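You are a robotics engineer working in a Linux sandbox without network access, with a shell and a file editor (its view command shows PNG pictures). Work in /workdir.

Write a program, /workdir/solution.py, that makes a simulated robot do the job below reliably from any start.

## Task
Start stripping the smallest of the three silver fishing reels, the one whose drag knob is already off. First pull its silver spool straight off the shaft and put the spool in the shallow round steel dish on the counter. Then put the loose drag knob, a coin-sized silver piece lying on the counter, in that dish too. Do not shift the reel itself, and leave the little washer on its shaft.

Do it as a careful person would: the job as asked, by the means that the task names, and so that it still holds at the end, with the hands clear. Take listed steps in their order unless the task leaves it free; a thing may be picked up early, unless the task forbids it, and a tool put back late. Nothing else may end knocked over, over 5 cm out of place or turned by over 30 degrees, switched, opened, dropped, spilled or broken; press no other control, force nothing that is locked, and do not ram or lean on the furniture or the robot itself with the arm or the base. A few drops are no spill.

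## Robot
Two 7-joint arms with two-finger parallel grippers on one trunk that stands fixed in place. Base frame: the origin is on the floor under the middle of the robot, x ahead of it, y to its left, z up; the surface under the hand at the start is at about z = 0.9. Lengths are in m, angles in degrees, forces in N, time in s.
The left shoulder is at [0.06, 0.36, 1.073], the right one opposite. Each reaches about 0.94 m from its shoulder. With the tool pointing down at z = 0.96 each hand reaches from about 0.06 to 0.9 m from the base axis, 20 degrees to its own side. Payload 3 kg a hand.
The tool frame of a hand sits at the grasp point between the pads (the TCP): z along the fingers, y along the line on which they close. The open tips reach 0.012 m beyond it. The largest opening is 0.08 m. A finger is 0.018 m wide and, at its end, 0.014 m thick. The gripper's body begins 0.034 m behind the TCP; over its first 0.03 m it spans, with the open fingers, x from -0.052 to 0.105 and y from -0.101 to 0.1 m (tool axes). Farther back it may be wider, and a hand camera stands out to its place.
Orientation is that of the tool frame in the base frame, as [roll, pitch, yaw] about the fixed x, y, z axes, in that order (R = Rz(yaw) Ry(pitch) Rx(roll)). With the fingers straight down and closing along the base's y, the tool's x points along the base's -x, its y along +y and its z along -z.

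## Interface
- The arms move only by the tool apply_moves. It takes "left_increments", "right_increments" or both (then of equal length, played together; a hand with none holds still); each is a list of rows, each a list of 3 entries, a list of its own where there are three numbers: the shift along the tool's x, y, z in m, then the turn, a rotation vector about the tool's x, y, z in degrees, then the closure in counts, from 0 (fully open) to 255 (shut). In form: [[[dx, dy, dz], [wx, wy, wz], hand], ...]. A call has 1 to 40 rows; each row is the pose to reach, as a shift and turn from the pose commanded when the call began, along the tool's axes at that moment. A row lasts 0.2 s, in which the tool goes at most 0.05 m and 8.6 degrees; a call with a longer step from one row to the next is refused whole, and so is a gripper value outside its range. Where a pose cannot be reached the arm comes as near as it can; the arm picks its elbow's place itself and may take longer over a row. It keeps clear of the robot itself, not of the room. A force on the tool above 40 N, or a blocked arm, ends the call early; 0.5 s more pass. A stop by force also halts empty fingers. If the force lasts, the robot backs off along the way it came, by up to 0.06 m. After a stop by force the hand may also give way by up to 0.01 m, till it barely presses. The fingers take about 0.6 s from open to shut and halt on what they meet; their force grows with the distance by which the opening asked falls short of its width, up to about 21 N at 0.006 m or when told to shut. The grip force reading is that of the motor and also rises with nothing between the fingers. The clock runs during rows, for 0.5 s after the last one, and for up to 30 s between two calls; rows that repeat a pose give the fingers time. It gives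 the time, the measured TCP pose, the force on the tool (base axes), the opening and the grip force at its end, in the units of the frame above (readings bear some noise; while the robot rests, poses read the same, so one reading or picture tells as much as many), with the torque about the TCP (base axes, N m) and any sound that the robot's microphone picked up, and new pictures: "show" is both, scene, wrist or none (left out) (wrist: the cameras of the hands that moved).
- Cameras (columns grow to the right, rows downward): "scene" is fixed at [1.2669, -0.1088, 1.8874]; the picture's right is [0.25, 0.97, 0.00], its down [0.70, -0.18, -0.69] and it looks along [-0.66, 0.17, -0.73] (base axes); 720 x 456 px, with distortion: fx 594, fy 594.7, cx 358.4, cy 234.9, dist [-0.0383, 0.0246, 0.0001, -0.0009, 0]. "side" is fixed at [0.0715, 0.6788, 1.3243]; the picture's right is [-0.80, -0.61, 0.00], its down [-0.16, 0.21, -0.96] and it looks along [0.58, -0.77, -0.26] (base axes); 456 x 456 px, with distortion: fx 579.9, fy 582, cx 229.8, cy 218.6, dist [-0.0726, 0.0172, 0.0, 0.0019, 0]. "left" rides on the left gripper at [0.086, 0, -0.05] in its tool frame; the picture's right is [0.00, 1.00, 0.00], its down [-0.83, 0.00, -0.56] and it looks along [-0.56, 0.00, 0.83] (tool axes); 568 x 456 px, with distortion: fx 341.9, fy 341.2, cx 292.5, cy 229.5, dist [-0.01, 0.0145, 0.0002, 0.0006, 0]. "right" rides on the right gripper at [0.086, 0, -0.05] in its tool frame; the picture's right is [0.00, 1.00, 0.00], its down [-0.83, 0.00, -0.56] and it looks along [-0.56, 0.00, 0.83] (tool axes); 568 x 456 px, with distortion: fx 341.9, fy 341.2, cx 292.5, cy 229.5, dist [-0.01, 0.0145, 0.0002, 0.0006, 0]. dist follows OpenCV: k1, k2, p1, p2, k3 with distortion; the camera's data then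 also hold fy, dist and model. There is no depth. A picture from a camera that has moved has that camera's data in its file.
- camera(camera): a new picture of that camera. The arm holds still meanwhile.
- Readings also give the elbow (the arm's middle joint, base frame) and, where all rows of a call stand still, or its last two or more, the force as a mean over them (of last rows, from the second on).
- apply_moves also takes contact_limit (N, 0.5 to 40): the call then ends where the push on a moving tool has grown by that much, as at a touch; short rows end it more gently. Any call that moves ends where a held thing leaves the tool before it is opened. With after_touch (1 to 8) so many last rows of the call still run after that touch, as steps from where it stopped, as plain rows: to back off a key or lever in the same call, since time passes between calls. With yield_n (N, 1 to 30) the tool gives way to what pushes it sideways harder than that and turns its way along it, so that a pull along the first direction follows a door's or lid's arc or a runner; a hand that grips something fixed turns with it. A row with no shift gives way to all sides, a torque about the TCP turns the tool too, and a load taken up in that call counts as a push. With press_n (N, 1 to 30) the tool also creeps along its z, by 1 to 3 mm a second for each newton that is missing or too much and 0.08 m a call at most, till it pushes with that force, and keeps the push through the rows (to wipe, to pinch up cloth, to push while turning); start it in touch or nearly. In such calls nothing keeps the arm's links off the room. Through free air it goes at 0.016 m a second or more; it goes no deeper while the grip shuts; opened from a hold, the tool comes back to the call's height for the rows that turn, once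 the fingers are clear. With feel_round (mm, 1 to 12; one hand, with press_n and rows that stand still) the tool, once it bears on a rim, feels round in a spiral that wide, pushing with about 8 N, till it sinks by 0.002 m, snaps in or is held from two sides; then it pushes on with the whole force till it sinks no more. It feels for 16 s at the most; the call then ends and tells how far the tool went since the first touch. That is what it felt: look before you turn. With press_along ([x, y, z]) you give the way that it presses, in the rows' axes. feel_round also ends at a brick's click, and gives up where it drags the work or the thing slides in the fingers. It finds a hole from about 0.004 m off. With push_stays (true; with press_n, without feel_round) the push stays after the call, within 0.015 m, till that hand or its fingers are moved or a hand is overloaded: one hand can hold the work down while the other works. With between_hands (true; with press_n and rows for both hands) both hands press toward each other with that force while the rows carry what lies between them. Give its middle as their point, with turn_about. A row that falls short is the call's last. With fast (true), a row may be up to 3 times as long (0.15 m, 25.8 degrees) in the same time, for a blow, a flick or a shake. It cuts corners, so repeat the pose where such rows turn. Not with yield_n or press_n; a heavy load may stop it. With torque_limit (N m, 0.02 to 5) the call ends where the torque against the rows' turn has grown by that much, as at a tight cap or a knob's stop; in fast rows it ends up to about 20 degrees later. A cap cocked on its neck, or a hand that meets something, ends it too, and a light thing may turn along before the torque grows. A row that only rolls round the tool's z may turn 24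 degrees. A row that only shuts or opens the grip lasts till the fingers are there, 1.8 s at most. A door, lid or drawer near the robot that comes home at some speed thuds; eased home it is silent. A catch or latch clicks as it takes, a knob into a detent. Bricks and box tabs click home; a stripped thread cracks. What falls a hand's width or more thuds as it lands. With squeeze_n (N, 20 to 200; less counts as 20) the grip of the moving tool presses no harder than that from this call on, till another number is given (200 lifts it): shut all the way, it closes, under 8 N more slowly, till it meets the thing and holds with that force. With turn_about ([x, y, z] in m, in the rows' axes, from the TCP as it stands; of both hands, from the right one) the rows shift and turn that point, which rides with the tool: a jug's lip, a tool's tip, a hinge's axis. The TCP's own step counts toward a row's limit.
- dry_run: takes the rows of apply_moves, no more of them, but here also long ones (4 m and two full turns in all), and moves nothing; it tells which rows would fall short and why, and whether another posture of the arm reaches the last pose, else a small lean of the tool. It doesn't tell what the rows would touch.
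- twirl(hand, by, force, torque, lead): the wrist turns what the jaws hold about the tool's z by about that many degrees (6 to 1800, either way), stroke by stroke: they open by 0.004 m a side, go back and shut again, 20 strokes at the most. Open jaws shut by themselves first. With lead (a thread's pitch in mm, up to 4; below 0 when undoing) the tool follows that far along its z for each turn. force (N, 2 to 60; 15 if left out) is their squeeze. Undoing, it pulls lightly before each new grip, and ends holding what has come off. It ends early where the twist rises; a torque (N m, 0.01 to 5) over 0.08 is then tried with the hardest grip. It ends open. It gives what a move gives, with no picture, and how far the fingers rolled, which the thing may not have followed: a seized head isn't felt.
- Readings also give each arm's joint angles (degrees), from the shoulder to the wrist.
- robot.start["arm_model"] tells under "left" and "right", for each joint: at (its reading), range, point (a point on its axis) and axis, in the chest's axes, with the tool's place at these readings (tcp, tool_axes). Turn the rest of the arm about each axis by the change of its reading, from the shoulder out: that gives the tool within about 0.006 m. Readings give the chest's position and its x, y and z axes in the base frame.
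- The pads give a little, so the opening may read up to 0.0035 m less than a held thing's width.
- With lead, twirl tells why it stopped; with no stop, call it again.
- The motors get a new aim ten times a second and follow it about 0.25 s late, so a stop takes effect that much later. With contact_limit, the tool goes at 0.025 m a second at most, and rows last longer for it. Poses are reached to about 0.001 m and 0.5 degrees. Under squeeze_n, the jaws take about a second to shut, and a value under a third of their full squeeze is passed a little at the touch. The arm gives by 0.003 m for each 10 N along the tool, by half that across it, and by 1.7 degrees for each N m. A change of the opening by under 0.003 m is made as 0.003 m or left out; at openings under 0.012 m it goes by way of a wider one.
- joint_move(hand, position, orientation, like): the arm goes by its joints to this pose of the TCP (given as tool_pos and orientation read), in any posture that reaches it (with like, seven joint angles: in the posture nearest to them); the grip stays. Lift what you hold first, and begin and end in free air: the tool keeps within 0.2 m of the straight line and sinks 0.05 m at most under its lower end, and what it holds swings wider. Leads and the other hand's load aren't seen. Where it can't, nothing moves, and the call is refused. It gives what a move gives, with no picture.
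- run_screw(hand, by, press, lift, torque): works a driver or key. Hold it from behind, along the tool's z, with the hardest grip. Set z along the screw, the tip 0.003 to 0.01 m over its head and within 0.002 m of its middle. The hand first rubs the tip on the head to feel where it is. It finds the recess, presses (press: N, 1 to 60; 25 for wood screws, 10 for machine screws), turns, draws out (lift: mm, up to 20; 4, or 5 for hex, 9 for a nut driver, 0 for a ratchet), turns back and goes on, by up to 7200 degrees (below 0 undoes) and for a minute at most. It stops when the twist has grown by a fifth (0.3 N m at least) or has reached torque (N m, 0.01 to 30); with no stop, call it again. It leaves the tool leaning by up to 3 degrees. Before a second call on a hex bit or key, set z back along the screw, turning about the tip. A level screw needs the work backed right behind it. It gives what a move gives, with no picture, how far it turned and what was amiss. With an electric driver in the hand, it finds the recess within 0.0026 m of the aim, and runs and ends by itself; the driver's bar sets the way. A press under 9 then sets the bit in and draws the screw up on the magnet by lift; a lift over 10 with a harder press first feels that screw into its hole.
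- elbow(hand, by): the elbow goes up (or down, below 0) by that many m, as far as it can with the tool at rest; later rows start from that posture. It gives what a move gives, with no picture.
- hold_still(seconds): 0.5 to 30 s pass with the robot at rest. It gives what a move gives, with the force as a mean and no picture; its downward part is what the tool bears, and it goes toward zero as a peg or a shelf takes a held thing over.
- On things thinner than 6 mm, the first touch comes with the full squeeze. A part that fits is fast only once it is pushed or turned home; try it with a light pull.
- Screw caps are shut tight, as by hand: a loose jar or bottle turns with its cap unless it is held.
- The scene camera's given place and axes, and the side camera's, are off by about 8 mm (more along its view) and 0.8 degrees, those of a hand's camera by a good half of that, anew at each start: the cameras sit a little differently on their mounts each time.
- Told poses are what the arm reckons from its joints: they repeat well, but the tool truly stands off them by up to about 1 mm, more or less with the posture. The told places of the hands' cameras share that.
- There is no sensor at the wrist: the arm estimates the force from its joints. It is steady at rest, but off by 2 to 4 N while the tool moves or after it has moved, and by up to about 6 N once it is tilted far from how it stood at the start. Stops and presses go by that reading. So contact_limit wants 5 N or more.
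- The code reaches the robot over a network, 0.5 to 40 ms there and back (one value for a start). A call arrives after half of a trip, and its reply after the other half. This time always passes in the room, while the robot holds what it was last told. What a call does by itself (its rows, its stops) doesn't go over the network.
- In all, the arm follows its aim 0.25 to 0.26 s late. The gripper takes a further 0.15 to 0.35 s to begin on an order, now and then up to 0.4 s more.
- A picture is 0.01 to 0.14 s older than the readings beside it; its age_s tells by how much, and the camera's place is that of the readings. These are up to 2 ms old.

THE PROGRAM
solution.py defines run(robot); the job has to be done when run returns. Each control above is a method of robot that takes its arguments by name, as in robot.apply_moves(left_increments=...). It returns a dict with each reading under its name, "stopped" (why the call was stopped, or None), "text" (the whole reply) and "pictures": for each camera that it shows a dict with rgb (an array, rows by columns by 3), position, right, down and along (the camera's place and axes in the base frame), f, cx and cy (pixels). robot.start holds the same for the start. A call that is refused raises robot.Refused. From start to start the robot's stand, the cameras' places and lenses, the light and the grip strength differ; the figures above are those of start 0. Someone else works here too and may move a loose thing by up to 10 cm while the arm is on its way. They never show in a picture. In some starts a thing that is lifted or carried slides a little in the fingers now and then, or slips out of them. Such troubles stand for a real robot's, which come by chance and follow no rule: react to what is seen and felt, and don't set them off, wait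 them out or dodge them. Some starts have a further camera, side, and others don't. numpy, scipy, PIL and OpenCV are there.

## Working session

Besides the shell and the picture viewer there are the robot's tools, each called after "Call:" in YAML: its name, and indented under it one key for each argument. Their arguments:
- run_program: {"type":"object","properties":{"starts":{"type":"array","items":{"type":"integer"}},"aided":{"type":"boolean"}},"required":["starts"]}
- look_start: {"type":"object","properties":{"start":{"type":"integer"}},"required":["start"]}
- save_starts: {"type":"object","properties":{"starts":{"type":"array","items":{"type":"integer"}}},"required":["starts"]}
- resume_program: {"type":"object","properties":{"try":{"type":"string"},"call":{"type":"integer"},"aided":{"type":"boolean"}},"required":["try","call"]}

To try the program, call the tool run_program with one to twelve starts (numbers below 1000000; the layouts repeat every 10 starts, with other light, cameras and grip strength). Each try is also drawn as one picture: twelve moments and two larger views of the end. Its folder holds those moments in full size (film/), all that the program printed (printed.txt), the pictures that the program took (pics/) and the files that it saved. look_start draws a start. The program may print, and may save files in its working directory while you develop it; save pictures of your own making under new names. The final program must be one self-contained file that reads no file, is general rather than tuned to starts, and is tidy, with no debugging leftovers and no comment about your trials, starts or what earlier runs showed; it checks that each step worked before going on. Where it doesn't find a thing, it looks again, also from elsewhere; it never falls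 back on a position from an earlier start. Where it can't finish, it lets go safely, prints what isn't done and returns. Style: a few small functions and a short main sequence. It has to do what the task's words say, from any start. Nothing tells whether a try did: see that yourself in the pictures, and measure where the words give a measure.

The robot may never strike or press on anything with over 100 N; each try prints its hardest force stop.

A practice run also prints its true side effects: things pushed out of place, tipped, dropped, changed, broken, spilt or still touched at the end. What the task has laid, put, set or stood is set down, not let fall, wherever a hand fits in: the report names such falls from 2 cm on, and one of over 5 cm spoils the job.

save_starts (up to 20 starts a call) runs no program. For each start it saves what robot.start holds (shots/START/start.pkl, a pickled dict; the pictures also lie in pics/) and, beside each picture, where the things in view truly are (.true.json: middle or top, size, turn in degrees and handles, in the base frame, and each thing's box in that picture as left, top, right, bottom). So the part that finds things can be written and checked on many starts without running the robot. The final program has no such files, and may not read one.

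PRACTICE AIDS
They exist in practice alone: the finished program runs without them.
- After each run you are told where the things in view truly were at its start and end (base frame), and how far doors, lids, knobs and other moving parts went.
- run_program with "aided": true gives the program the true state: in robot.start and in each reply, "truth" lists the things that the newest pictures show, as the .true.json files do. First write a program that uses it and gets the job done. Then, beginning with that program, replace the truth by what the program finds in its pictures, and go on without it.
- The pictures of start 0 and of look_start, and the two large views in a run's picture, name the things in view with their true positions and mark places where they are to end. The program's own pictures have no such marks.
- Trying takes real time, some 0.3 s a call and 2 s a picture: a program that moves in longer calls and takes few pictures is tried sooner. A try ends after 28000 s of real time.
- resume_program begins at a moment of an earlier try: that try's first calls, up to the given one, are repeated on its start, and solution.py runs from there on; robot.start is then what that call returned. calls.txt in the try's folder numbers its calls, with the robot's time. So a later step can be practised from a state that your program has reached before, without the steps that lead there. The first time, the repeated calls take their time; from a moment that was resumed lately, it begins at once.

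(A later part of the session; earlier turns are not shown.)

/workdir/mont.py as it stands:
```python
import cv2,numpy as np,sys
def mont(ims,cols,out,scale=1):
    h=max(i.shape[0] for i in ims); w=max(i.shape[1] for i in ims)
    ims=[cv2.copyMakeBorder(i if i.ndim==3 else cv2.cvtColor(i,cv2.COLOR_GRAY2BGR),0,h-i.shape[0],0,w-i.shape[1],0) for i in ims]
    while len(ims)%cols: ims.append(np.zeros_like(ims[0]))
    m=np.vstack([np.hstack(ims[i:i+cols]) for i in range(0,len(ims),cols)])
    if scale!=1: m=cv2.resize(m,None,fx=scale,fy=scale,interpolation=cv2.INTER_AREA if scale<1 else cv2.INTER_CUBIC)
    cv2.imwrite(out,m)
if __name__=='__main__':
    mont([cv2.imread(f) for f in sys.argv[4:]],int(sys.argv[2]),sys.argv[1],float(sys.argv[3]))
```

```bash
cd /workdir; cat src/e_bench.py; cat devlog.py src/devlog.py 2>/dev/null; cat ld.py
```

```text
# ---------------------------------------------------------------- the counter as a whole

class Bench:
    """The two arms, and what they last saw of the counter."""

    def __init__(self, robot):
        self.arms = [Arm(robot, "left"), Arm(robot, "right")]
        self.floor = COUNTER
        self.surveys = 0
        self.views = self.tops = self.dish = None
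        self.contents = {}

    def survey(self):
        """Picture the whole counter with both hands, from other sides each time, and find the dish."""
        for _ in range(3):
            for arm in self.arms:
                arm.park()
                arm.jaws(0.08)
            self.views = [view for arm in self.arms for view in self.sweep(arm, yaw=(0, 30, 60)[self.surveys % 3])]
            self.surveys += 1
            self.tops = relief(self.views)
            self.dish = best_match(self.views, DISH, spots_round(AREA.mean(0), np.inf), self.floor)
            if self.dish:
                self.floor = self.dish.pose.at[2]
                self.contents = {}
                return
        raise GiveUp("the dish was not found")

    def sweep(self, arm, yaw):
        views = []
        for x, y in zip(itertools.cycle((0.55, 0.66, 0.48, 0.60, 0.40)), np.linspace(0.38, 0.02, 10)):
            arm.move(upright([x, y * arm.sign, COUNTER + 0.29], -yaw * arm.sign, -12))
            views.append(arm.look())
        arm.park()
        if not self.surveys:
            arm.eye = eye_from_features(views, arm.eye)
        return views

    def spot(self, thing):
        """A thing in the last survey, or None. A tall one must show in the relief as well."""
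        top = max(rest.top for rest in thing.rests) * MM
        spots = spots_under(self.tops, self.floor + top - 5 * MM) if top > 0.03 else spots_round(AREA.mean(0), np.inf)
        return best_match(self.views, thing, spots, self.floor)

    def find(self, thing):
        for attempt in range(3):
            if attempt:
                self.survey()
            found = self.spot(thing)
            if found:
                return found
        raise GiveUp(f"the {thing.name} was not found")

    def in_dish(self, found):
        return apart(found.pose.at, self.dish.pose.at) < DISH_FLOOR_RADIUS + (8 - found.rest.radius) * MM

    def forget(self, point, radius):
        """Clear the relief round a point."""
        self.tops = self.tops[apart(self.tops, point) > radius]

    def obstacles(self):
        """Points that the hands keep off. The dish mirrors too much for the relief, so its shape stands in."""
        tops = self.tops[(self.tops[:, 2] > self.floor + 8 * MM) & (apart(self.tops, self.dish.pose.at) > 0.075)]
        return np.vstack([tops, self.dish.pose.at + DISH_WALL, *map(bulk, self.contents.values())])

    def dish_is_at(self, found):
        """Take note of where the dish now is. True if that is where it was."""
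        shift = (found.pose.at - self.dish.pose.at) * [1, 1, 0]
        self.forget(self.dish.pose.at, 0.075)
        self.dish = found._replace(pose=shifted(self.dish.pose, shift))
        self.contents = {name: c._replace(pose=shifted(c.pose, shift)) for name, c in self.contents.items()}
        return np.linalg.norm(shift) < 4 * MM


def still_there(views, thing, found):
    """The thing matched anew, if the pictures show it where it was; else None."""
    again = refine(views, found.rest, found.pose)
    return again if again.score >= 0.8 * thing.least_score and apart(again.pose.at, found.pose.at) < 5 * MM else None


def looks_from(arm, poses):
    """Pictures from the poses; the first is reached from above."""
    views = []
    for pose in poses:
        (arm.move if views else arm.travel)(pose)
        views.append(arm.look())
    return views


# ---------------------------------------------------------------- pulling the spool

def facing_spool(reel, height, x=0, y=0):
    """The pulling hand, in line with the shaft at this height (mm) over the spool's middle."""
    return Pose(placed(np.array([x, y, height]) * MM, reel), reel.axes @ frame(-Z, Y))


def at_foot(reel, back):
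    """The steadying hand, this far (mm) short of pinching the reel's foot plate."""
    axes = reel.axes @ turn(X, -5) @ frame(-Y, Z)
    return Pose(placed(np.array([71.5, 0, -13]) * MM, reel) - (8 + back) * MM * axes[:, 2], axes)


def cast_roles(bench, reel):
    """The arm that pulls and the arm that steadies the reel."""
    for puller, holder in (bench.arms, bench.arms[::-1]):
        if puller.reaches(facing_spool(reel, 120), facing_spool(reel, 18)) and holder.reaches(at_foot(reel, 80), at_foot(reel, 0)):
            return puller, holder
    raise GiveUp("the hands do not reach the reel")


def steady_reel(puller, holder, reel):
    """Pinch the foot plate, so that the pull doesn't lift the reel. Returns the reel, or None if that failed."""
    puller.jaws(56 * MM)
    holder.jaws(24 * MM)
    views = looks_from(puller, [facing_spool(reel.pose, 120, y=-50), facing_spool(reel.pose, 90, x=40),
                                facing_spool(reel.pose, 90, x=-30)])
    reel = still_there(views, REEL, reel)
    if reel:
        reel = still_there(views + looks_from(holder, [at_foot(reel.pose, 80)]), REEL, reel)
    if not reel:
        return None
    holder.move(at_foot(reel.pose, 25))
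    if holder.creep(at_foot(reel.pose, 0)) and still_there([puller.look()], REEL, reel) and holder.shut_on(2.5 * MM):
        return reel
    let_reel_go(holder)
    return None


def let_reel_go(holder):
    holder.jaws(20 * MM)
    holder.move(shifted(holder.pose, -0.07 * holder.pose.axes[:, 2]), pace=0.02)
    holder.park()


def spool_on_shaft(puller, reel):
    """The spool's pose, seated or part way up the shaft; None if it is not on the shaft."""
    views = []
    for pose in (facing_spool(reel.pose, 90, x=-30), facing_spool(reel.pose, 70, x=15)):
        puller.move(pose)
        views.append(puller.look())
    places = reel.pose.at + np.outer(np.arange(0, 30) * MM, reel.pose.axes[:, 2])
    place = places[agreement(views, FACE, places, reel.pose.axes, 1.2 * MM).argmax()]
    found = refine(views, SPOOL.rests[0]._replace(outline=FACE), Pose(place, reel.pose.axes))
    return found.pose if found.score >= REEL.least_score else None


def draw_spool(puller, spool):
    """Take the spool by its lip, with a fingertip inside the bail, and draw it along the shaft."""
    puller.move(facing_spool(spool, 45))
    if puller.creep(facing_spool(spool, 26)):
        puller.jaws(49 * MM)
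        if puller.creep(facing_spool(spool, 18)) and puller.shut_on(43 * MM):
            puller.load = Load(np.array([[-23, -23, -2], [23, 23, 38]]) * MM, 38 * MM * Z, -Z)
            if puller.creep(facing_spool(spool, 68), limit=20) and puller.load:
                return True
    puller.load = None
    puller.jaws(52 * MM)
    return False


def pull_spool(bench):
    """Take the spool off the reel. Returns the arm that holds it, or None if it came off and got away."""
    for _ in range(3):
        reel = bench.find(REEL)
        puller, holder = cast_roles(bench, reel.pose)
        reel = steady_reel(puller, holder, reel)
        if reel:
            break
        bench.survey()
    else:
        raise GiveUp("the reel could not be steadied")
    try:
        for _ in range(4):
            spool = spool_on_shaft(puller, reel)
            if spool is None or draw_spool(puller, spool):
                break
            puller.move(facing_spool(spool, 70), pace=0.01)
        else:
            raise GiveUp("the spool does not come off the shaft")
    finally:
        let_reel_go(holder)
    bench.tops = np.vstack([bench.tops, placed(reel.rest.outline[:, 0], reel.pose)])
    if puller.load:
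        aside = placed(np.array([140, 0, 76]) * MM, reel.pose)
        puller.move(Pose(aside, frame(-Z, puller.pose.axes[:, 0] - X)), pace=0.025)
    return puller if puller.load else None


# ---------------------------------------------------------------- loose things

def grasp_pose(found, grip, yaw, lean):
    """The hand's pose for a grip. A leaning hand works with the lower corners of its fingertips."""
    axes = upright(found.pose.at, yaw, lean).axes
    return Pose(placed(np.array(grip.tips) * MM, found.pose) - axes @ [6 * MM * np.sign(lean), 0, 12 * MM], axes)


def grasp_yaws(found, grip):
    if grip.line is None:
        return np.arange(-170, 121, 10)
    x, y, _ = found.pose.axes @ grip.line
    return np.degrees(np.arctan2(y, x)) % 180 + np.array([90, -90, -270])


def plan_grasp(bench, found):
    """The arm, grip, yaw and lean that take a thing with the most room to spare."""
    points, choices = bench.obstacles(), []
    for grip in found.rest.grips:
        boxes = np.concatenate([finger_boxes((grip.width + 12) * MM), HAND])
        for yaw, lean in itertools.product(grasp_yaws(found, grip), (0, 12, -12, -25)):
            pose = grasp_pose(found, grip, yaw, lean)
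            cost = crowding(pose, boxes, points) + abs(lean) / 40 + abs(yaw) / 600
            choices += [(cost + 0.3 * apart(pose.at, 0.36 * arm.sign * Y) + 0.05 * (yaw * arm.sign > 0), arm, grip, yaw, lean)
                        for arm in bench.arms if abs(yaw) < 180]
    for _, arm, grip, yaw, lean in sorted(choices, key=lambda choice: choice[0]):
        pose = grasp_pose(found, grip, yaw, lean)
        if arm.reaches(raised(pose, ABOVE_ALL), shifted(pose, -5 * MM * Z)):
            return arm, grip, yaw, lean
    return None


def pick_up(bench, thing, found):
    """Pick a thing off the counter. Returns the arm that holds it, or None."""
    bench.forget(found.pose.at, (found.rest.radius + 9) * MM)
    plan = plan_grasp(bench, found)
    if not plan:
        raise GiveUp(f"no hand reaches the {thing.name}")
    arm, grip, yaw, lean = plan
    arm.jaws((grip.width + 12) * MM)
    pose = grasp_pose(found, grip, yaw, lean)
    high = raised(pose, ABOVE_ALL - 0.03)
    near = shifted(pose, 0.05 * Z)
    found = still_there(looks_from(arm, [shifted(high, -0.05 * X), high, near]), thing, found)
    if not found:
        return None
    pose = grasp_pose(found, grip, yaw, lean)
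    on_counter = pose.at[2] < bench.floor + 0.02
    arm.creep(shifted(pose, 8 * MM * Z))
    if on_counter:
        arm.move(shifted(pose, -5 * MM * Z), pace=2 * MM, contact_limit=6)
    else:
        arm.creep(pose)
    if arm.pose.at[2] < pose.at[2] + 4 * MM and still_there([arm.look()], thing, found):
        if arm.shut_on(grip.width * MM):
            corners = (bulk(found) - pose.at) @ pose.axes
            base = (found.pose.at - found.rest.height * MM * Z - pose.at) @ pose.axes
            corners = np.vstack([corners, base])
            arm.load = Load(np.array([corners.min(0), corners.max(0)]), base, Z @ pose.axes)
            return arm
        arm.jaws((grip.width + 12) * MM)
    return None


def plan_set_down(bench, arm):
    """The pose that rests the load on the dish's floor, off the middle and clear of what is there."""
    points = bench.obstacles()
    boxes = np.concatenate([finger_boxes(arm.gap + 10 * MM), HAND, [arm.load.box]])
    level = Rotation.align_vectors(Z, arm.pose.axes @ arm.load.up)[0].as_matrix() @ arm.pose.axes
    choices = []
    for radius, bearing, spin in grid((0.024, 0.032) if bench.contents else (0.021,), range(0, 360, 30), range(-90, 91, 15)):
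        spot = bench.dish.pose.at + turn(Z, bearing) @ X * radius + DISH_FLOOR * Z
        axes = turn(Z, spin) @ level
        pose = Pose(spot - axes @ arm.load.base, axes)
        own_side = (spot - bench.dish.pose.at)[1] * arm.sign
        choices.append((crowding(pose, boxes, points) + abs(spin) / 600 - 5 * own_side, pose))
    return next((pose for _, pose in sorted(choices, key=lambda choice: choice[0])[:40]
                 if arm.reaches(shifted(pose, 0.03 * Z), pose)), None)


def carry(bench, arm, goal):
    """Take the load to over a pose, as low as what is in the way allows."""
    points, boxes = bench.obstacles(), np.concatenate([arm.boxes(), HAND])
    low = goal.at[2] + 0.026
    way = [Pose(np.append(p.at[:2], low), p.axes) for p in [arm.pose] + between(arm.pose, goal, 0.02)]
    lifts = np.array([next((lift for lift in np.arange(0, 0.15, 4 * MM)
                            if clearances(shifted(p, lift * Z), boxes, points).min() > 7 * MM), 0.15) for p in way])
    steps = np.arange(len(way))
    lifts = (lifts - 0.015 * (abs(steps[:, None] - steps) - 1).clip(0)).max(1)
    return arm.move(*[shifted(p, lift * Z) for p, lift in zip(way, lifts)], pace=0.03)


def sight_dish(bench, arm):
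    """The dish as the loaded hand sees it, from higher up if need be; or None."""
    spots = spots_round(bench.dish.pose.at, 0.13)
    for rise in (0, 0.05, 0.07):
        if rise:
            arm.move(shifted(arm.pose, rise * Z), pace=0.02)
        found = best_match([arm.look()], DISH, spots, bench.floor)
        if found:
            return found
    return None


def set_down(bench, arm):
    """Carry the load to the dish, lower it until it touches, and let go. True if that went to plan."""
    for _ in range(5):
        goal = plan_set_down(bench, arm)
        if goal is None or not carry(bench, arm, goal) or not arm.load:
            return False
        dish = sight_dish(bench, arm)
        if not dish or not arm.load:
            return False
        if bench.dish_is_at(dish):
            arm.creep(shifted(goal, 7 * MM * Z))
            arm.move(shifted(goal, -6 * MM * Z), pace=2 * MM, contact_limit=6)
            if not arm.load or still_there([arm.look()], DISH, bench.dish):
                arm.release()
                return True
    return False


def let_go(bench, arm):
    """Put whatever the hand still holds down on the nearest free part of the counter."""
    if not arm.load:
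        return
    points, boxes = bench.obstacles(), np.concatenate([finger_boxes(arm.gap + 10 * MM), HAND, [arm.load.box]])
    axes = Rotation.align_vectors(Z, arm.pose.axes @ arm.load.up)[0].as_matrix() @ arm.pose.axes
    poses = [Pose(np.append(spot, bench.floor) - axes @ arm.load.base, axes)
             for spot in grid(np.arange(0.35, 0.7, 0.03), np.arange(-0.3, 0.3, 0.03))]
    goal = min(poses, key=lambda pose: crowding(pose, boxes, points) + apart(pose.at, arm.pose.at))
    carry(bench, arm, goal)
    arm.creep(shifted(goal, -6 * MM * Z))
    arm.release()


def lie_in_dish(bench, arm, things):
    """Look into the dish from above. True if it holds all of the things."""
    over = Pose(bench.dish.pose.at + 0.13 * Z, arm.pose.axes)
    arm.move(shifted(arm.pose, 0.05 * Z), pace=0.015)
    views = []
    for shift in ([0, 0, 0], [0.04, 0.03, 0], [-0.03, 0.04, 0], [0, -0.04, 0]):
        arm.move(shifted(over, shift))
        views.append(arm.look())
    arm.park()
    dish = still_there(views, DISH, bench.dish)
    if not dish:
        return False
    bench.dish_is_at(dish)
    for thing in things:
        found = best_match(views, thing, spots_round(dish.pose.at, 0.04), bench.floor + DISH_FLOOR)
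        if not found or not bench.in_dish(found):
            return False
        bench.contents[thing.name] = found
    return True


def fill_dish(bench, things, arm):
    """Get the things into the dish in their order; `arm` may hold the first. What gets away is looked for again."""
    for _ in range(12):
        waiting = [thing for thing in things if thing.name not in bench.contents]
        if not waiting:
            return
        thing = waiting[0]
        if not arm:
            found = bench.find(thing)
            if bench.in_dish(found):
                bench.contents[thing.name] = found
                continue
            arm = pick_up(bench, thing, found)
        if not (arm and set_down(bench, arm) and lie_in_dish(bench, arm, things[:things.index(thing) + 1])):
            if arm:
                let_go(bench, arm)
            bench.survey()
        arm = None
    raise GiveUp("too many attempts failed")


def run(robot):
    bench = Bench(robot)
    try:
        bench.survey()
        arm = pull_spool(bench)
        if not arm:
            bench.survey()
        fill_dish(bench, [SPOOL, KNOB], arm)
    except (GiveUp, robot.Refused) as trouble:
        for arm in bench.arms:
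            let_go(bench, arm)
        missing = [thing.name for thing in (SPOOL, KNOB) if thing.name not in bench.contents]
        print(f"Not done: {trouble}. Not seen in the dish: {' and '.join(missing)}.")
    for arm in bench.arms:
        arm.park()


import pickle, sys, time
LOG=[]; NOW=[0]
def _tag():
    names=[]; f=sys._getframe(2)
    while f: names.append(f.f_code.co_name); f=f.f_back
    if 'sweep' in names: return 'survey'
    return next(n for n in names if n not in ('looks_from','look','_look','w'))
def _look(self):
    r=self.robot.camera(camera=self.side); p=r['pictures'][self.side]
    LOG.append(dict(tag=_tag(),hand=self.side,pic=p,gap=self.gap,p=self.pose.at,R=self.pose.axes,all=r.get('truth'),boxes=self.boxes(),t=NOW[0]))
    return View(p,self.pose,self.eye,self.boxes())
Arm.look=_look
_note=Arm.note
def note(self,reply):
    had=self.load; _note(self,reply); NOW[0]=reply['time_s']
    if reply['stopped'] and 'as much as was asked' not in reply['stopped']: out('STOP',reply['stopped'][:70],fm(self.pose))
    elif reply['stopped']: out('touch',fm(self.pose))
    elif had and not self.load: out('lost',fm(self.pose))
Arm.note=note
TRACE=open('trace.txt','w')
def out(*a): print(f'{NOW[0]:.0f}',*a,file=TRACE,flush=True)
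def fm(x):
    if isinstance(x,Found): return f'{x.score:.2f}@{(x.pose.at*1e3).round(1)}'+(f'az{np.degrees(np.arctan2(x.pose.axes[1,2],x.pose.axes[0,2])):.0f}' if x.rest.directed else f'z{x.pose.axes[2,2]:.0f}')
    if isinstance(x,Pose): return f'{(x.at*1e3).round(1)}y{np.degrees(np.arctan2(-x.axes[1,0],-x.axes[0,0])):.0f}'
    if isinstance(x,Thing): return x.name
    if isinstance(x,Arm): return x.side
    if isinstance(x,Grip): return f'w{x.width}'
    if isinstance(x,tuple): return ' '.join(map(fm,x))
    return str(x)
def wrap(n):
    g=globals()[n]
    def w(*a,**k):
        r=g(*a,**k); extra=''
        if n=='still_there' and not r: extra=fm(refine(a[0],a[2].rest,a[2].pose))
        out(n,*[x.name for x in a if isinstance(x,Thing)],*([len(a[0])] if isinstance(a[0],list) else []),fm(r),extra); return r
    globals()[n]=w
for n in 'best_match still_there spool_on_shaft draw_spool plan_grasp plan_set_down set_down lie_in_dish pick_up'.split(): wrap(n)
_shut=Arm.shut_on
def shut(self,w):
    r=_shut(self,w); out('shut',self.side,self.gap,fm(self.pose)); return r
Arm.shut_on=shut
_move=Arm.move
def move(self,*poses,**k):
    r=_move(self,*poses,**k)
    if not r and 'contact_limit' not in k: out('short',self.side,fm(self.pose),fm(poses[-1]))
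    if len(poses)>4: out('carry z',[int(p.at[2]*1e3) for p in poses])
    return r
Arm.move=move
_run=run
def run(robot):
    if 'arm_model' in robot.start and robot.start['pictures']:
        for h in ('left','right'):
            s=robot.start; LOG.append(dict(tag='start',hand=h,pic=s['pictures'][h],gap=s[h+'_finger_gap'],p=np.array(s[h+'_tool_pos']),R=Rotation.from_euler('xyz',s[h+'_orientation'],degrees=True).as_matrix(),all=s.get('truth')))
    try: _run(robot)
    finally: pickle.dump(LOG,open('log.pkl','wb'))
import pickle,glob,time,sys,os,json
for _f in sorted(glob.glob('/workdir/src/[a-c]_*.py')): exec(open(_f).read())
from mont import mont
np.set_printoptions(precision=2,suppress=True,linewidth=170)
def tool_of(p):
    R=Rotation.from_matrix(np.column_stack([p['right'],p['down'],p['along']])).as_matrix()@EYE.axes.T
    return Pose(np.array(p['position'])-R@EYE.at,R)
def load_run(r,ba=True):
    L=pickle.load(open(r+'/log.pkl','rb')); M={}
    for e in L:
        if 'p' in e: t=Pose(e['p'],e['R'])
        else:
            d=pickle.load(open('shots/%s/start.pkl'%r.split('start')[1],'rb')); h=e['hand']
            t=tool_of(e['pic']); t=Pose(t.at-tool_of(d['pictures'][h]).at+d[h+'_tool_pos'],t.axes)
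        if e['hand'] not in M and e['gap']<0.07:
            d=pickle.load(open('shots/%s/start.pkl'%r.split('start')[1],'rb')); h=e['hand']; M[h]=eye_from_pads(d['pictures'][h],t,0.08)
        if e['hand'] not in M: M[e['hand']]=eye_from_pads(e['pic'],t,e['gap'])
        e['view']=View(e['pic'],t,M[e['hand']],e.get('boxes',finger_boxes(e['gap'])))
    for h in M:
        V=pick(L,'survey',hand=h)
        if ba and V:
            eye=eye_from_features(V,M[h])
            if ba=='v': print(h,Rotation.from_matrix(eye.axes@M[h].axes.T).as_rotvec(degrees=True))
            for e in L:
                if e['hand']==h: e['view'].mount(eye)
    return L
def pick(L,*tags,hand=None): return [e['view'] for e in L if e['tag'] in tags and hand in (None,e['hand'])]
```

```bash
cd /workdir; ls runs/011_start6 runs/011_start6/film; cat runs/011_start6/calls.txt | cut -c1-140 | head -20
```

```text
runs/011_start6:
calls.txt
film
film.png
log.pkl
pics
printed.txt
solution.py
trace.txt

runs/011_start6/film:
00_0s.png
01_11s.png
02_21s.png
03_38s.png
04_66s.png
05_79s.png
06_89s.png
07_102s.png
08_115s.png
09_139s.png
10_159s.png
11_168s.png
1 2.6 s apply_moves
2 3.3 s apply_moves
3 5.5 s apply_moves
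4 6.2 s apply_moves
5 7.5 s apply_moves
6 7.5 s camera
7 9.0 s apply_moves
8 9.0 s camera
9 10.7 s apply_moves
10 10.8 s camera
11 12.4 s apply_moves
12 12.4 s camera
13 14.4 s apply_moves
14 14.4 s camera
15 15.9 s apply_moves
16 15.9 s camera
17 17.3 s apply_moves
18 17.3 s camera
19 19.8 s apply_moves
20 19.8 s camera
```

Call:
run_program:
  starts: [0,3,2]
  aided: true

```text
start 0: the program ran to its end; ended at 498 s after 400 calls; force stops 0; side effects: none; picture: runs/012_start0/film.png
truly, at the start (base frame, m): small silver reel middle [0.644, 0.064, 0.938], turned -103.0 degrees; small silver reel spool middle [0.672, 0.08, 0.962], turned -103.0 degrees; parts dish middle [0.423, -0.1, 0.911], turned -90.0 degrees; small silver reel drag knob middle [0.707, -0.015, 0.906], turned -90.0 degrees; large silver reel drag knob middle [0.727, -0.316, 1.005], turned -115.0 degrees; medium silver reel drag knob middle [0.723, -0.181, 0.99], turned -129.0 degrees; large silver reel bail middle [0.698, -0.34, 0.996], turned to -0.0 degrees (shut 0.0, open 118.0); medium silver reel bail middle [0.738, -0.208, 0.979], turned to -0.0 degrees (shut 0.0, open 118.0); medium silver reel spool middle [0.716, -0.196, 0.97], turned -129.0 degrees; large silver reel spool middle [0.725, -0.335, 0.982], turned -115.0 degrees; bronze reel bail middle [0.651, 0.348, 1.0], turned to -0.0 degrees (shut 0.0, open 118.0); bronze reel drag knob middle [0.628, 0.377, 1.002], turned -93.0 degrees; medium silver reel rotor middle [0.711, -0.209, 0.953], turned to -0.0 degrees (shut 0.0, open 360.0); bronze reel spool middle [0.632, 0.359, 0.98], turned -93.0 degrees; medium silver reel anti-reverse switch middle [0.722, -0.235, 0.939], turned to -22.0 degrees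 (shut -22.0, open 22.0); large silver reel rotor middle [0.723, -0.352, 0.962], turned to 0.0 degrees (shut 0.0, open 360.0)
truly, at the end (base frame, m): small silver reel middle [0.643, 0.063, 0.938], turned -104.0 degrees; small silver reel spool middle [0.445, -0.086, 0.923], turned -52.0 degrees; parts dish middle [0.43, -0.1, 0.911], turned -87.0 degrees; small silver reel drag knob middle [0.419, -0.12, 0.91], turned -135.0 degrees; bronze reel drag knob middle [0.628, 0.377, 1.002], turned -93.0 degrees; bronze reel spool middle [0.632, 0.359, 0.98], turned -93.0 degrees; bronze reel bail middle [0.651, 0.348, 1.0], turned to -0.0 degrees (shut 0.0, open 118.0); bronze reel rotor middle [0.636, 0.344, 0.96], turned to -0.0 degrees (shut 0.0, open 360.0); large silver reel bail middle [0.698, -0.34, 0.996], turned to -0.0 degrees (shut 0.0, open 118.0); bronze reel middle [0.598, 0.332, 0.949], turned -93.0 degrees; bronze reel crank middle [0.638, 0.366, 0.917], turned to -0.0 degrees (shut 0.0, open 360.0); bronze reel grip middle [0.641, 0.421, 0.917], turned to 0.0 degrees (shut 0.0, open 360.0); large silver reel drag knob middle [0.727, -0.316, 1.005], turned -115.0 degrees; crumpled tissue middle [0.615, -0.273, 0.912], its own corners [[0.636, -0.202, 0.911], [0.681, -0.221, 0.914], [0.589, -0.338, 0.9], [0.569, -0.344, 0.91]], 20% lying open; large silver reel spool middle [0.725, -0.335, 0.982], turned -115.0 degrees; large silver reel rotor middle [0.723, -0.352, 0.962], turned to 0.0 degrees (shut 0.0, open 360.0)
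truly, parts that move: large silver reel bail turns from 0 (shut) to 118 (open) degrees: -0 at the start, -0 to -0 on the way, -0 at the end; medium silver reel bail turns from 0 (shut) to 118 (open) degrees: -0 at the start, -0 to -0 on the way, -0 at the end; bronze reel bail turns from 0 (shut) to 118 (open) degrees: -0 at the start, -0 to -0 on the way, -0 at the end; medium silver reel rotor turns from 0 (shut) to 360 (open) degrees: -0 at the start, -0 to -0 on the way, -0 at the end; medium silver reel anti-reverse switch turns from -22 (shut) to 22 (open) degrees: -22 at the start, -22 to -22 on the way, -22 at the end; large silver reel rotor turns from 0 (shut) to 360 (open) degrees: 0 at the start, 0 to 0 on the way, 0 at the end; bronze reel rotor turns from 0 (shut) to 360 (open) degrees: -0 at the start, -0 to -0 on the way, -0 at the end; bronze reel anti-reverse switch turns from -22 (shut) to 22 (open) degrees: -22 at the start, -22 to -22 on the way, -22 at the end

start 3: the program ran to its end; ended at 939 s after 687 calls; force stops 1, the hardest at 40 N; side effects: reel small knob was dropped, not set down; small silver reel drag knob was let fall 7 cm into its place; picture: runs/012_start3/film.png
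truly, at the start (base frame, m): small silver reel middle [0.644, 0.064, 0.938], turned -103.0 degrees; small silver reel spool middle [0.672, 0.081, 0.962], turned -103.0 degrees; parts dish middle [0.423, -0.1, 0.911], turned -90.0 degrees; small silver reel drag knob middle [0.707, -0.015, 0.906], turned -90.0 degrees; bronze reel bail middle [0.651, 0.348, 1.0], turned to -0.0 degrees (shut 0.0, open 118.0); bronze reel drag knob middle [0.628, 0.378, 1.002], turned -93.0 degrees; bronze reel spool middle [0.632, 0.36, 0.98], turned -93.0 degrees; bronze reel rotor middle [0.636, 0.344, 0.96], turned to -0.0 degrees (shut 0.0, open 360.0); bronze reel anti-reverse switch middle [0.664, 0.328, 0.944], turned to -22.0 degrees (shut -22.0, open 22.0); bronze reel middle [0.598, 0.332, 0.949], turned -93.0 degrees; bronze reel crank middle [0.638, 0.367, 0.917], turned to -0.0 degrees (shut 0.0, open 360.0); small silver reel bail middle [0.691, 0.093, 0.959], turned to -0.0 degrees (shut 0.0, open 118.0); bronze reel grip middle [0.641, 0.421, 0.917], turned to 0.0 degrees (shut 0.0, open 360.0); small silver reel grip middle [0.687, 0.127, 0.913], turned to 0.0 degrees (shut 0.0, open 360.0); small silver reel rotor middle [0.673, 0.068, 0.946], turned to -0.0 degrees (shut 0.0, open 360.0); small silver reel crank middle [0.678, 0.085, 0.913], turned to -0.0 degrees (shut 0.0, open 360.0)
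truly, at the end (base frame, m): small silver reel middle [0.643, 0.064, 0.938], turned -103.0 degrees; small silver reel spool middle [0.418, -0.077, 0.923], turned -146.0 degrees; parts dish middle [0.431, -0.095, 0.911], turned -90.0 degrees; small silver reel drag knob middle [0.429, -0.116, 0.91], turned 57.0 degrees; bronze reel drag knob middle [0.628, 0.378, 1.002], turned -93.0 degrees; bronze reel spool middle [0.632, 0.36, 0.98], turned -93.0 degrees; bronze reel bail middle [0.651, 0.348, 1.0], turned to -0.0 degrees (shut 0.0, open 118.0); bronze reel rotor middle [0.636, 0.344, 0.96], turned to -0.0 degrees (shut 0.0, open 360.0); large silver reel bail middle [0.698, -0.34, 0.996], turned to -0.0 degrees (shut 0.0, open 118.0); bronze reel middle [0.598, 0.332, 0.949], turned -93.0 degrees; bronze reel anti-reverse switch middle [0.664, 0.328, 0.944], turned to -22.0 degrees (shut -22.0, open 22.0); bronze reel crank middle [0.638, 0.367, 0.917], turned to -0.0 degrees (shut 0.0, open 360.0); bronze reel grip middle [0.641, 0.421, 0.917], turned to 0.0 degrees (shut 0.0, open 360.0); large silver reel drag knob middle [0.727, -0.316, 1.005], turned -115.0 degrees; crumpled tissue middle [0.615, -0.272, 0.912], its own corners [[0.636, -0.201, 0.911], [0.681, -0.221, 0.914], [0.589, -0.338, 0.9], [0.569, -0.344, 0.91]], 20% lying open; large silver reel spool middle [0.725, -0.335, 0.982], turned -115.0 degrees
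truly, parts that move: bronze reel bail turns from 0 (shut) to 118 (open) degrees: -0 at the start, -0 to -0 on the way, -0 at the end; bronze reel rotor turns from 0 (shut) to 360 (open) degrees: -0 at the start, -0 to -0 on the way, -0 at the end; bronze reel anti-reverse switch turns from -22 (shut) to 22 (open) degrees: -22 at the start, -22 to -22 on the way, -22 at the end; bronze reel crank turns from 0 (shut) to 360 (open) degrees: -0 at the start, -0 to -0 on the way, -0 at the end; small silver reel bail turns from 0 (shut) to 118 (open) degrees: -0 at the start, -0 to -0 on the way, -0 at the end; bronze reel grip turns from 0 (shut) to 360 (open) degrees: 0 at the start, 0 to 0 on the way, 0 at the end; small silver reel grip turns from 0 (shut) to 360 (open) degrees: 0 at the start, -19.3 to 8.6 on the way, -18.5 at the end; small silver reel rotor turns from 0 (shut) to 360 (open) degrees: -0 at the start, -3.3 to 0.1 on the way, -3.2 at the end
Not done: too many attempts failed. Not seen in the dish: spool and drag knob.

start 2: the program ran to its end; ended at 713 s after 529 calls; force stops 0; side effects: none; picture: runs/012_start2/film.png
truly, at the start (base frame, m): small silver reel middle [0.694, 0.064, 0.938], turned -103.0 degrees; small silver reel spool middle [0.722, 0.08, 0.962], turned -103.0 degrees; parts dish middle [0.473, -0.1, 0.911], turned -90.0 degrees; small silver reel drag knob middle [0.757, -0.015, 0.906], turned -90.0 degrees; bronze reel bail middle [0.701, 0.348, 1.0], turned to -0.0 degrees (shut 0.0, open 118.0); bronze reel drag knob middle [0.678, 0.377, 1.002], turned -93.0 degrees; bronze reel spool middle [0.682, 0.359, 0.98], turned -93.0 degrees; bronze reel rotor middle [0.686, 0.344, 0.96],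 turned to -0.0 degrees (shut 0.0, open 360.0); bronze reel middle [0.648, 0.332, 0.949], turned -93.0 degrees; crumpled tissue middle [0.665, -0.273, 0.912], its own corners [[0.686, -0.202, 0.911], [0.731, -0.221, 0.914], [0.639, -0.339, 0.9], [0.619, -0.344, 0.91]], 20% lying open; large silver reel bail middle [0.748, -0.34, 0.996], turned to -0.0 degrees (shut 0.0, open 118.0); bronze reel crank middle [0.688, 0.366, 0.917], turned to -0.0 degrees (shut 0.0, open 360.0); large silver reel drag knob middle [0.777, -0.316, 1.005], turned -115.0 degrees; medium silver reel drag knob middle [0.773, -0.181, 0.99], turned -129.0 degrees; medium silver reel spool middle [0.766, -0.196, 0.97], turned -129.0 degrees; bronze reel grip middle [0.691, 0.421, 0.917], turned to 0.0 degrees (shut 0.0, open 360.0)
truly, at the end (base frame, m): small silver reel middle [0.694, 0.062, 0.938], turned -105.0 degrees; small silver reel spool middle [0.466, -0.079, 0.923], turned -146.0 degrees; parts dish middle [0.48, -0.097, 0.911], turned -89.0 degrees; small silver reel drag knob middle [0.439, -0.239, 0.906], turned -28.0 degrees; bronze reel drag knob middle [0.678, 0.377, 1.002], turned -93.0 degrees; bronze reel spool middle [0.682, 0.359, 0.98], turned -93.0 degrees; bronze reel bail middle [0.701, 0.348, 1.0], turned to -0.0 degrees (shut 0.0, open 118.0); bronze reel rotor middle [0.686, 0.344, 0.96], turned to -0.0 degrees (shut 0.0, open 360.0); bronze reel middle [0.648, 0.332, 0.949], turned -93.0 degrees; large silver reel bail middle [0.748, -0.34, 0.996], turned to -0.0 degrees (shut 0.0, open 118.0); bronze reel crank middle [0.688, 0.366, 0.917], turned to -0.0 degrees (shut 0.0, open 360.0); bronze reel grip middle [0.691, 0.421, 0.917], turned to 0.0 degrees (shut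 0.0, open 360.0); crumpled tissue middle [0.665, -0.273, 0.912], its own corners [[0.686, -0.202, 0.911], [0.731, -0.221, 0.914], [0.639, -0.339, 0.9], [0.619, -0.344, 0.91]], 20% lying open; large silver reel drag knob middle [0.777, -0.316, 1.005], turned -115.0 degrees; large silver reel spool middle [0.775, -0.335, 0.982], turned -115.0 degrees; large silver reel rotor middle [0.773, -0.352, 0.962], turned to 0.0 degrees (shut 0.0, open 360.0)
truly, parts that move: bronze reel bail turns from 0 (shut) to 118 (open) degrees: -0 at the start, -0 to -0 on the way, -0 at the end; bronze reel rotor turns from 0 (shut) to 360 (open) degrees: -0 at the start, -0 to -0 on the way, -0 at the end; large silver reel bail turns from 0 (shut) to 118 (open) degrees: -0 at the start, -0 to -0 on the way, -0 at the end; bronze reel crank turns from 0 (shut) to 360 (open) degrees: -0 at the start, -0 to -0 on the way, -0 at the end; bronze reel grip turns from 0 (shut) to 360 (open) degrees: 0 at the start, 0 to 0 on the way, 0 at the end; small silver reel bail turns from 0 (shut) to 118 (open) degrees: -0 at the start, -0 to -0 on the way, -0 at the end; small silver reel grip turns from 0 (shut) to 360 (open) degrees: 0 at the start, -9 to 1.5 on the way, -9 at the end; small silver reel rotor turns from 0 (shut) to 360 (open) degrees: -0 at the start, -3.5 to -0 on the way, -3.4 at the end
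Not done: too many attempts failed. Not seen in the dish: spool and drag knob.
```

```bash
cd /workdir; for r in 012_start0 012_start2; do echo == $r; cut -c1-150 runs/$r/trace.txt; done
```

```text
== 012_start0
47 best_match dish 20 0.74@[423.  -99.5 900.1]z1 
47 best_match knobless reel 20 0.46@[670.4  80.3 960.6]az95 
75 still_there knobless reel 3 0.56@[671.5  80.4 961.9]az95 
80 still_there knobless reel 4 0.52@[671.4  80.4 961.6]az95 
83 still_there knobless reel 1 0.48@[671.7  80.4 961.6]az95 
84 shut right 0.002 [600.   72.2 946.3]y-83
86 spool_on_shaft [670.7  80.1 961.4]y-5 
93 shut left 0.0422 [669.8  92.  975.4]y78
96 STOP stopped in row 14 (left hand): the held thing left the tool; the comma [ 666.6  122.9 1013.4]y78
97 draw_spool False 
100 spool_on_shaft None 
154 best_match dish 20 0.74@[423.  -98.9 899.8]z1 
154 best_match spool 20 0.46@[609.9 107.6 917.1]z-1 
154 plan_grasp left w44 -70 0 
184 still_there spool 3 0.37@[611.6 105.  912.8]z-1 
188 still_there spool 1 None 0.26@[614.4  98.4 912.8]z-1
188 pick_up spool None 
236 best_match dish 20 0.73@[422.9 -98.4 899.3]z1 
236 best_match spool 20 0.42@[610.3 107.8 916.5]z-1 
236 plan_grasp left w44 -80 0 
263 still_there spool 3 0.40@[611.3 104.9 913.3]z-1 
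268 still_there spool 1 None 0.27@[612.7  99.2 913.3]z-1
268 pick_up spool None 
314 best_match dish 20 0.73@[423.  -99.3 899.8]z1 
314 best_match spool 20 0.45@[609.9 107.4 917.5]z-1 
314 plan_grasp left w44 -60 0 
345 still_there spool 3 0.38@[612.3 105.  913.4]z-1 
349 still_there spool 1 0.25@[615.1 101.  913.4]z-1 
351 shut left 0.0428 [613.  105.5 930.4]y-60
351 pick_up spool left 
351 plan_set_down [441.2 -88.8 939.8]y-60 
355 carry z [985, 985, 985, 985, 977, 965, 965, 965, 965, 965, 965, 965, 965, 965]
355 best_match dish 1 0.54@[423.3 -99.5 899.8]z1 
359 still_there dish 1 0.45@[423.6 -99.8 899.8]z1 
360 set_down True 
370 still_there dish 4 0.64@[427.2 -97.7 899.5]z1 
370 best_match spool 4 0.43@[443.6 -85.4 918.7]z-1 
370 lie_in_dish True 
370 best_match drag knob 20 0.57@[706.3 -14.8 899.7]z1 
370 plan_grasp right w27 90 0 
381 still_there drag knob 3 0.42@[706.5 -14.1 900. ]z1 
386 touch [706.5 -14.1 912. ]y90
386 still_there drag knob 1 None 0.13@[700.8 -16.5 900. ]z1
386 pick_up drag knob None 
434 best_match dish 20 0.71@[427.1 -96.8 900.1]z1 
434 best_match spool 20 0.51@[442.7 -84.1 921. ]z-1 
434 best_match drag knob 20 0.61@[765.3  25.9 899. ]z1 
434 plan_grasp right w27 -80 -25 
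466 still_there drag knob 3 0.56@[766.4  25.5 898.3]z1 
471 touch [766.6  25.3 914.5]y-80
471 still_there drag knob 1 0.38@[766.4  25.3 898.3]z1 
472 shut right 0.0248 [766.6  25.4 914.5]y-80
472 pick_up drag knob right 
472 plan_set_down [ 415.3 -117.3  917.5]y-125 
477 carry z [943, 943, 943, 943, 943, 943, 943, 943, 943, 943, 943, 943, 943, 948, 963, 967, 971, 971, 971, 963]
477 best_match dish 1 0.65@[426.4 -97.7 900.1]z1 
482 touch [ 415.7 -117.1  918.7]y-125
482 still_there dish 1 0.45@[426.9 -97.1 900.1]z1 
483 set_down True 
494 still_there dish 4 0.63@[429.5 -99.6 899. ]z1 
494 best_match spool 4 0.43@[443.9 -86.3 916.3]z-1 
494 best_match drag knob 4 0.40@[ 418.4 -118.8  899.5]z1 
494 lie_in_dish True 
== 012_start2
47 best_match dish 20 0.74@[472.5 -99.5 898.8]z1 
47 best_match knobless reel 20 0.46@[720.3  80.4 961.9]az94 
76 still_there knobless reel 3 0.55@[721.9  80.8 961.5]az95 
80 still_there knobless reel 4 0.52@[721.8  80.8 961.6]az95 
84 still_there knobless reel 1 0.48@[721.6  81.3 961.6]az95 
85 shut right 0.0018 [650.9  72.7 946.5]y-83
87 spool_on_shaft [721.   80.2 960.7]y-5 
94 shut left 0.042 [720.   91.5 974.8]y78
97 draw_spool True 
106 plan_set_down [462.  -81.3 940.8]y34 
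110 carry z [966, 966, 966, 966, 966, 966, 966, 966, 966, 966, 966, 966, 966, 966, 966]
110 best_match dish 1 0.43@[473.1 -99.7 898.8]z1 
114 touch [462.2 -81.6 943.7]y34
114 still_there dish 1 0.41@[ 474.  -100.1  898.8]z1 
115 set_down True 
125 still_there dish 4 0.57@[473.8 -99.9 900.5]z1 
125 best_match spool 4 0.64@[460.6 -80.8 922.7]z1 
125 lie_in_dish True 
125 best_match drag knob 20 0.63@[756.7 -15.1 898.4]z1 
125 plan_grasp right w27 110 12 
136 still_there drag knob 3 0.50@[757.3 -14.6 900.3]z1 
141 touch [756.3 -11.8 913.7]y110
141 still_there drag knob 1 0.40@[757.8 -16.2 900.3]z1 
142 shut right 0.025 [756.3 -11.7 914.1]y110
142 pick_up drag knob right 
142 plan_set_down [ 483.8 -117.9  915.8]y125 
146 carry z [941, 941, 941, 941, 941, 945, 945, 945, 941, 941, 941, 941, 941, 941, 941, 941]
146 best_match dish 1 None 
148 best_match dish 1 0.50@[473.2 -99.9 898.8]z1 
154 touch [ 483.5 -117.7  918.2]y125
154 still_there dish 1 None 0.21@[473.1 -98.1 898.8]z1
154 plan_set_down [ 483.3 -117.9  915.8]y125 
155 best_match dish 1 None 
157 best_match dish 1 0.49@[473.1 -99.7 898.8]z1 
163 touch [ 483.8 -117.5  919.1]y125
163 still_there dish 1 None 0.23@[473.1 -98.3 898.8]z1
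163 plan_set_down [ 483.1 -117.7  915.8]y125 
164 best_match dish 1 None 
165 best_match dish 1 0.49@[473.3 -99.7 898.8]z1 
171 touch [ 483.3 -117.2  919.1]y125
171 still_there dish 1 None 0.24@[473.7 -98.1 898.8]z1
171 plan_set_down [ 483.4 -117.7  915.8]y125 
173 best_match dish 1 None 
174 best_match dish 1 0.49@[473.7 -99.9 898.8]z1 
180 touch [ 483.2 -117.5  919. ]y125
180 still_there dish 1 None 0.24@[473.2 -98.9 898.8]z1
180 plan_set_down [ 483.8 -117.9  915.8]y125 
181 best_match dish 1 None 
183 best_match dish 1 0.49@[473.8 -99.6 898.8]z1 
188 touch [ 484.4 -117.8  919.9]y125
188 still_there dish 1 None 0.27@[474.6 -99.  898.8]z1
188 set_down False 
191 STOP stopped in row 9 (right hand): the held thing left the tool; the comma [ 467.6 -237.   938. ]y125
191 short right [ 467.6 -237.   938. ]y125 [ 468.1 -237.2  937.8]y125
191 carry z [941, 941, 941, 941, 941, 937, 937, 937]
192 touch [ 467.5 -237.1  924.6]y124
243 best_match dish 20 0.72@[ 474.7 -100.2  898.8]z1 
243 best_match spool 20 0.60@[460.9 -81.4 922.4]z1 
243 best_match drag knob 20 0.49@[ 457.6 -237.7  898.3]z1 
243 plan_grasp right w27 0 0 
273 still_there drag knob 3 0.36@[ 459.  -237.4  897.6]z1 
278 touch [ 458.5 -237.8  912.3]y-0
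278 still_there drag knob 1 None 0.07@[ 463.8 -242.6  897.6]z1
278 pick_up drag knob None 
326 best_match dish 20 0.72@[ 474.9 -100.6  899. ]z1 
326 best_match spool 20 0.57@[461.2 -81.8 922.6]z1 
326 best_match drag knob 20 0.49@[ 393.3 -277.2  897.2]z1 
326 plan_grasp right w27 0 0 
355 still_there drag knob 3 0.51@[ 394.3 -275.4  900.2]z1 
359 touch [ 394.5 -274.7  912.6]y-0
359 still_there drag knob 1 0.39@[ 393.8 -275.4  900.2]z1 
361 shut right 0.026 [ 394.6 -274.7  912.5]y-0
361 pick_up drag knob right 
361 plan_set_down [ 486.9 -121.4  915. ]y-60 
363 carry z [940, 940, 940, 940, 940, 940, 940, 940, 940, 940]
363 best_match dish 1 None 
365 best_match dish 1 0.57@[475.2 -99.7 899. ]z1 
371 touch [ 487.  -121.5  916.2]y-60
371 still_there dish 1 None 0.20@[475.3 -99.8 899. ]z1
371 plan_set_down [ 487.2 -120.5  915. ]y-60 
372 best_match dish 1 None 
374 best_match dish 1 0.58@[475.4 -99.5 899. ]z1 
380 touch [ 487.1 -120.5  916.1]y-60
380 still_there dish 1 None 0.19@[476.  -99.3 899. ]z1
380 plan_set_down [ 487.4 -120.3  915. ]y-60 
381 best_match dish 1 None 
382 best_match dish 1 0.58@[476.  -99.2 899. ]z1 
389 touch [ 487.8 -120.3  916.1]y-60
389 still_there dish 1 None 0.20@[476.4 -99.2 899. ]z1
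389 plan_set_down [ 488. -120.  915.]y-60 
390 best_match dish 1 None 
391 best_match dish 1 0.58@[476.1 -99.3 899. ]z1 
397 touch [ 488.8 -120.2  916.4]y-60
397 still_there dish 1 None 0.20@[480.4 -96.7 899. ]z1
397 plan_set_down [ 488.1 -120.   915. ]y-60 
399 best_match dish 1 None 
400 best_match dish 1 0.56@[480.1 -96.9 899. ]z1 
400 set_down False 
403 carry z [940, 940, 940, 940, 940, 940, 936, 936, 936]
405 touch [ 440.  -239.7  914.5]y-60
453 best_match dish 20 0.74@[479.6 -96.8 899.3]z1 
453 best_match spool 20 0.60@[465.2 -78.8 923. ]z1 
453 best_match drag knob 20 0.54@[ 439.3 -238.1  897.4]z1 
453 plan_grasp right w27 0 0 
484 still_there drag knob 3 0.41@[ 442.4 -238.8  892.3]z1 
487 touch [ 442.6 -238.3  912.3]y0
488 touch [ 442.5 -238.3  912.3]y0
488 pick_up drag knob None 
536 best_match dish 20 0.72@[479.7 -97.2 898.8]z1 
536 best_match spool 20 0.60@[465.3 -79.  922.5]z1 
536 best_match drag knob 20 0.52@[ 438.7 -240.2  898.1]z1 
536 plan_grasp right w27 0 0 
567 still_there drag knob 3 0.42@[ 441.6 -238.8  893.5]z1 
571 touch [ 441.5 -238.9  912.6]y0
571 pick_up drag knob None 
619 best_match dish 20 0.73@[479.7 -97.6 899. ]z1 
619 best_match spool 20 0.58@[465.2 -79.3 922.4]z1 
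619 best_match drag knob 20 0.51@[ 439.  -240.   898.2]z1 
619 plan_grasp right w27 0 0 
649 still_there drag knob 3 0.42@[ 441.8 -238.9  893.3]z1 
653 touch [ 441.5 -238.7  912.3]y0
653 pick_up drag knob None 
700 best_match dish 20 0.74@[479.5 -96.8 899.1]z1 
```

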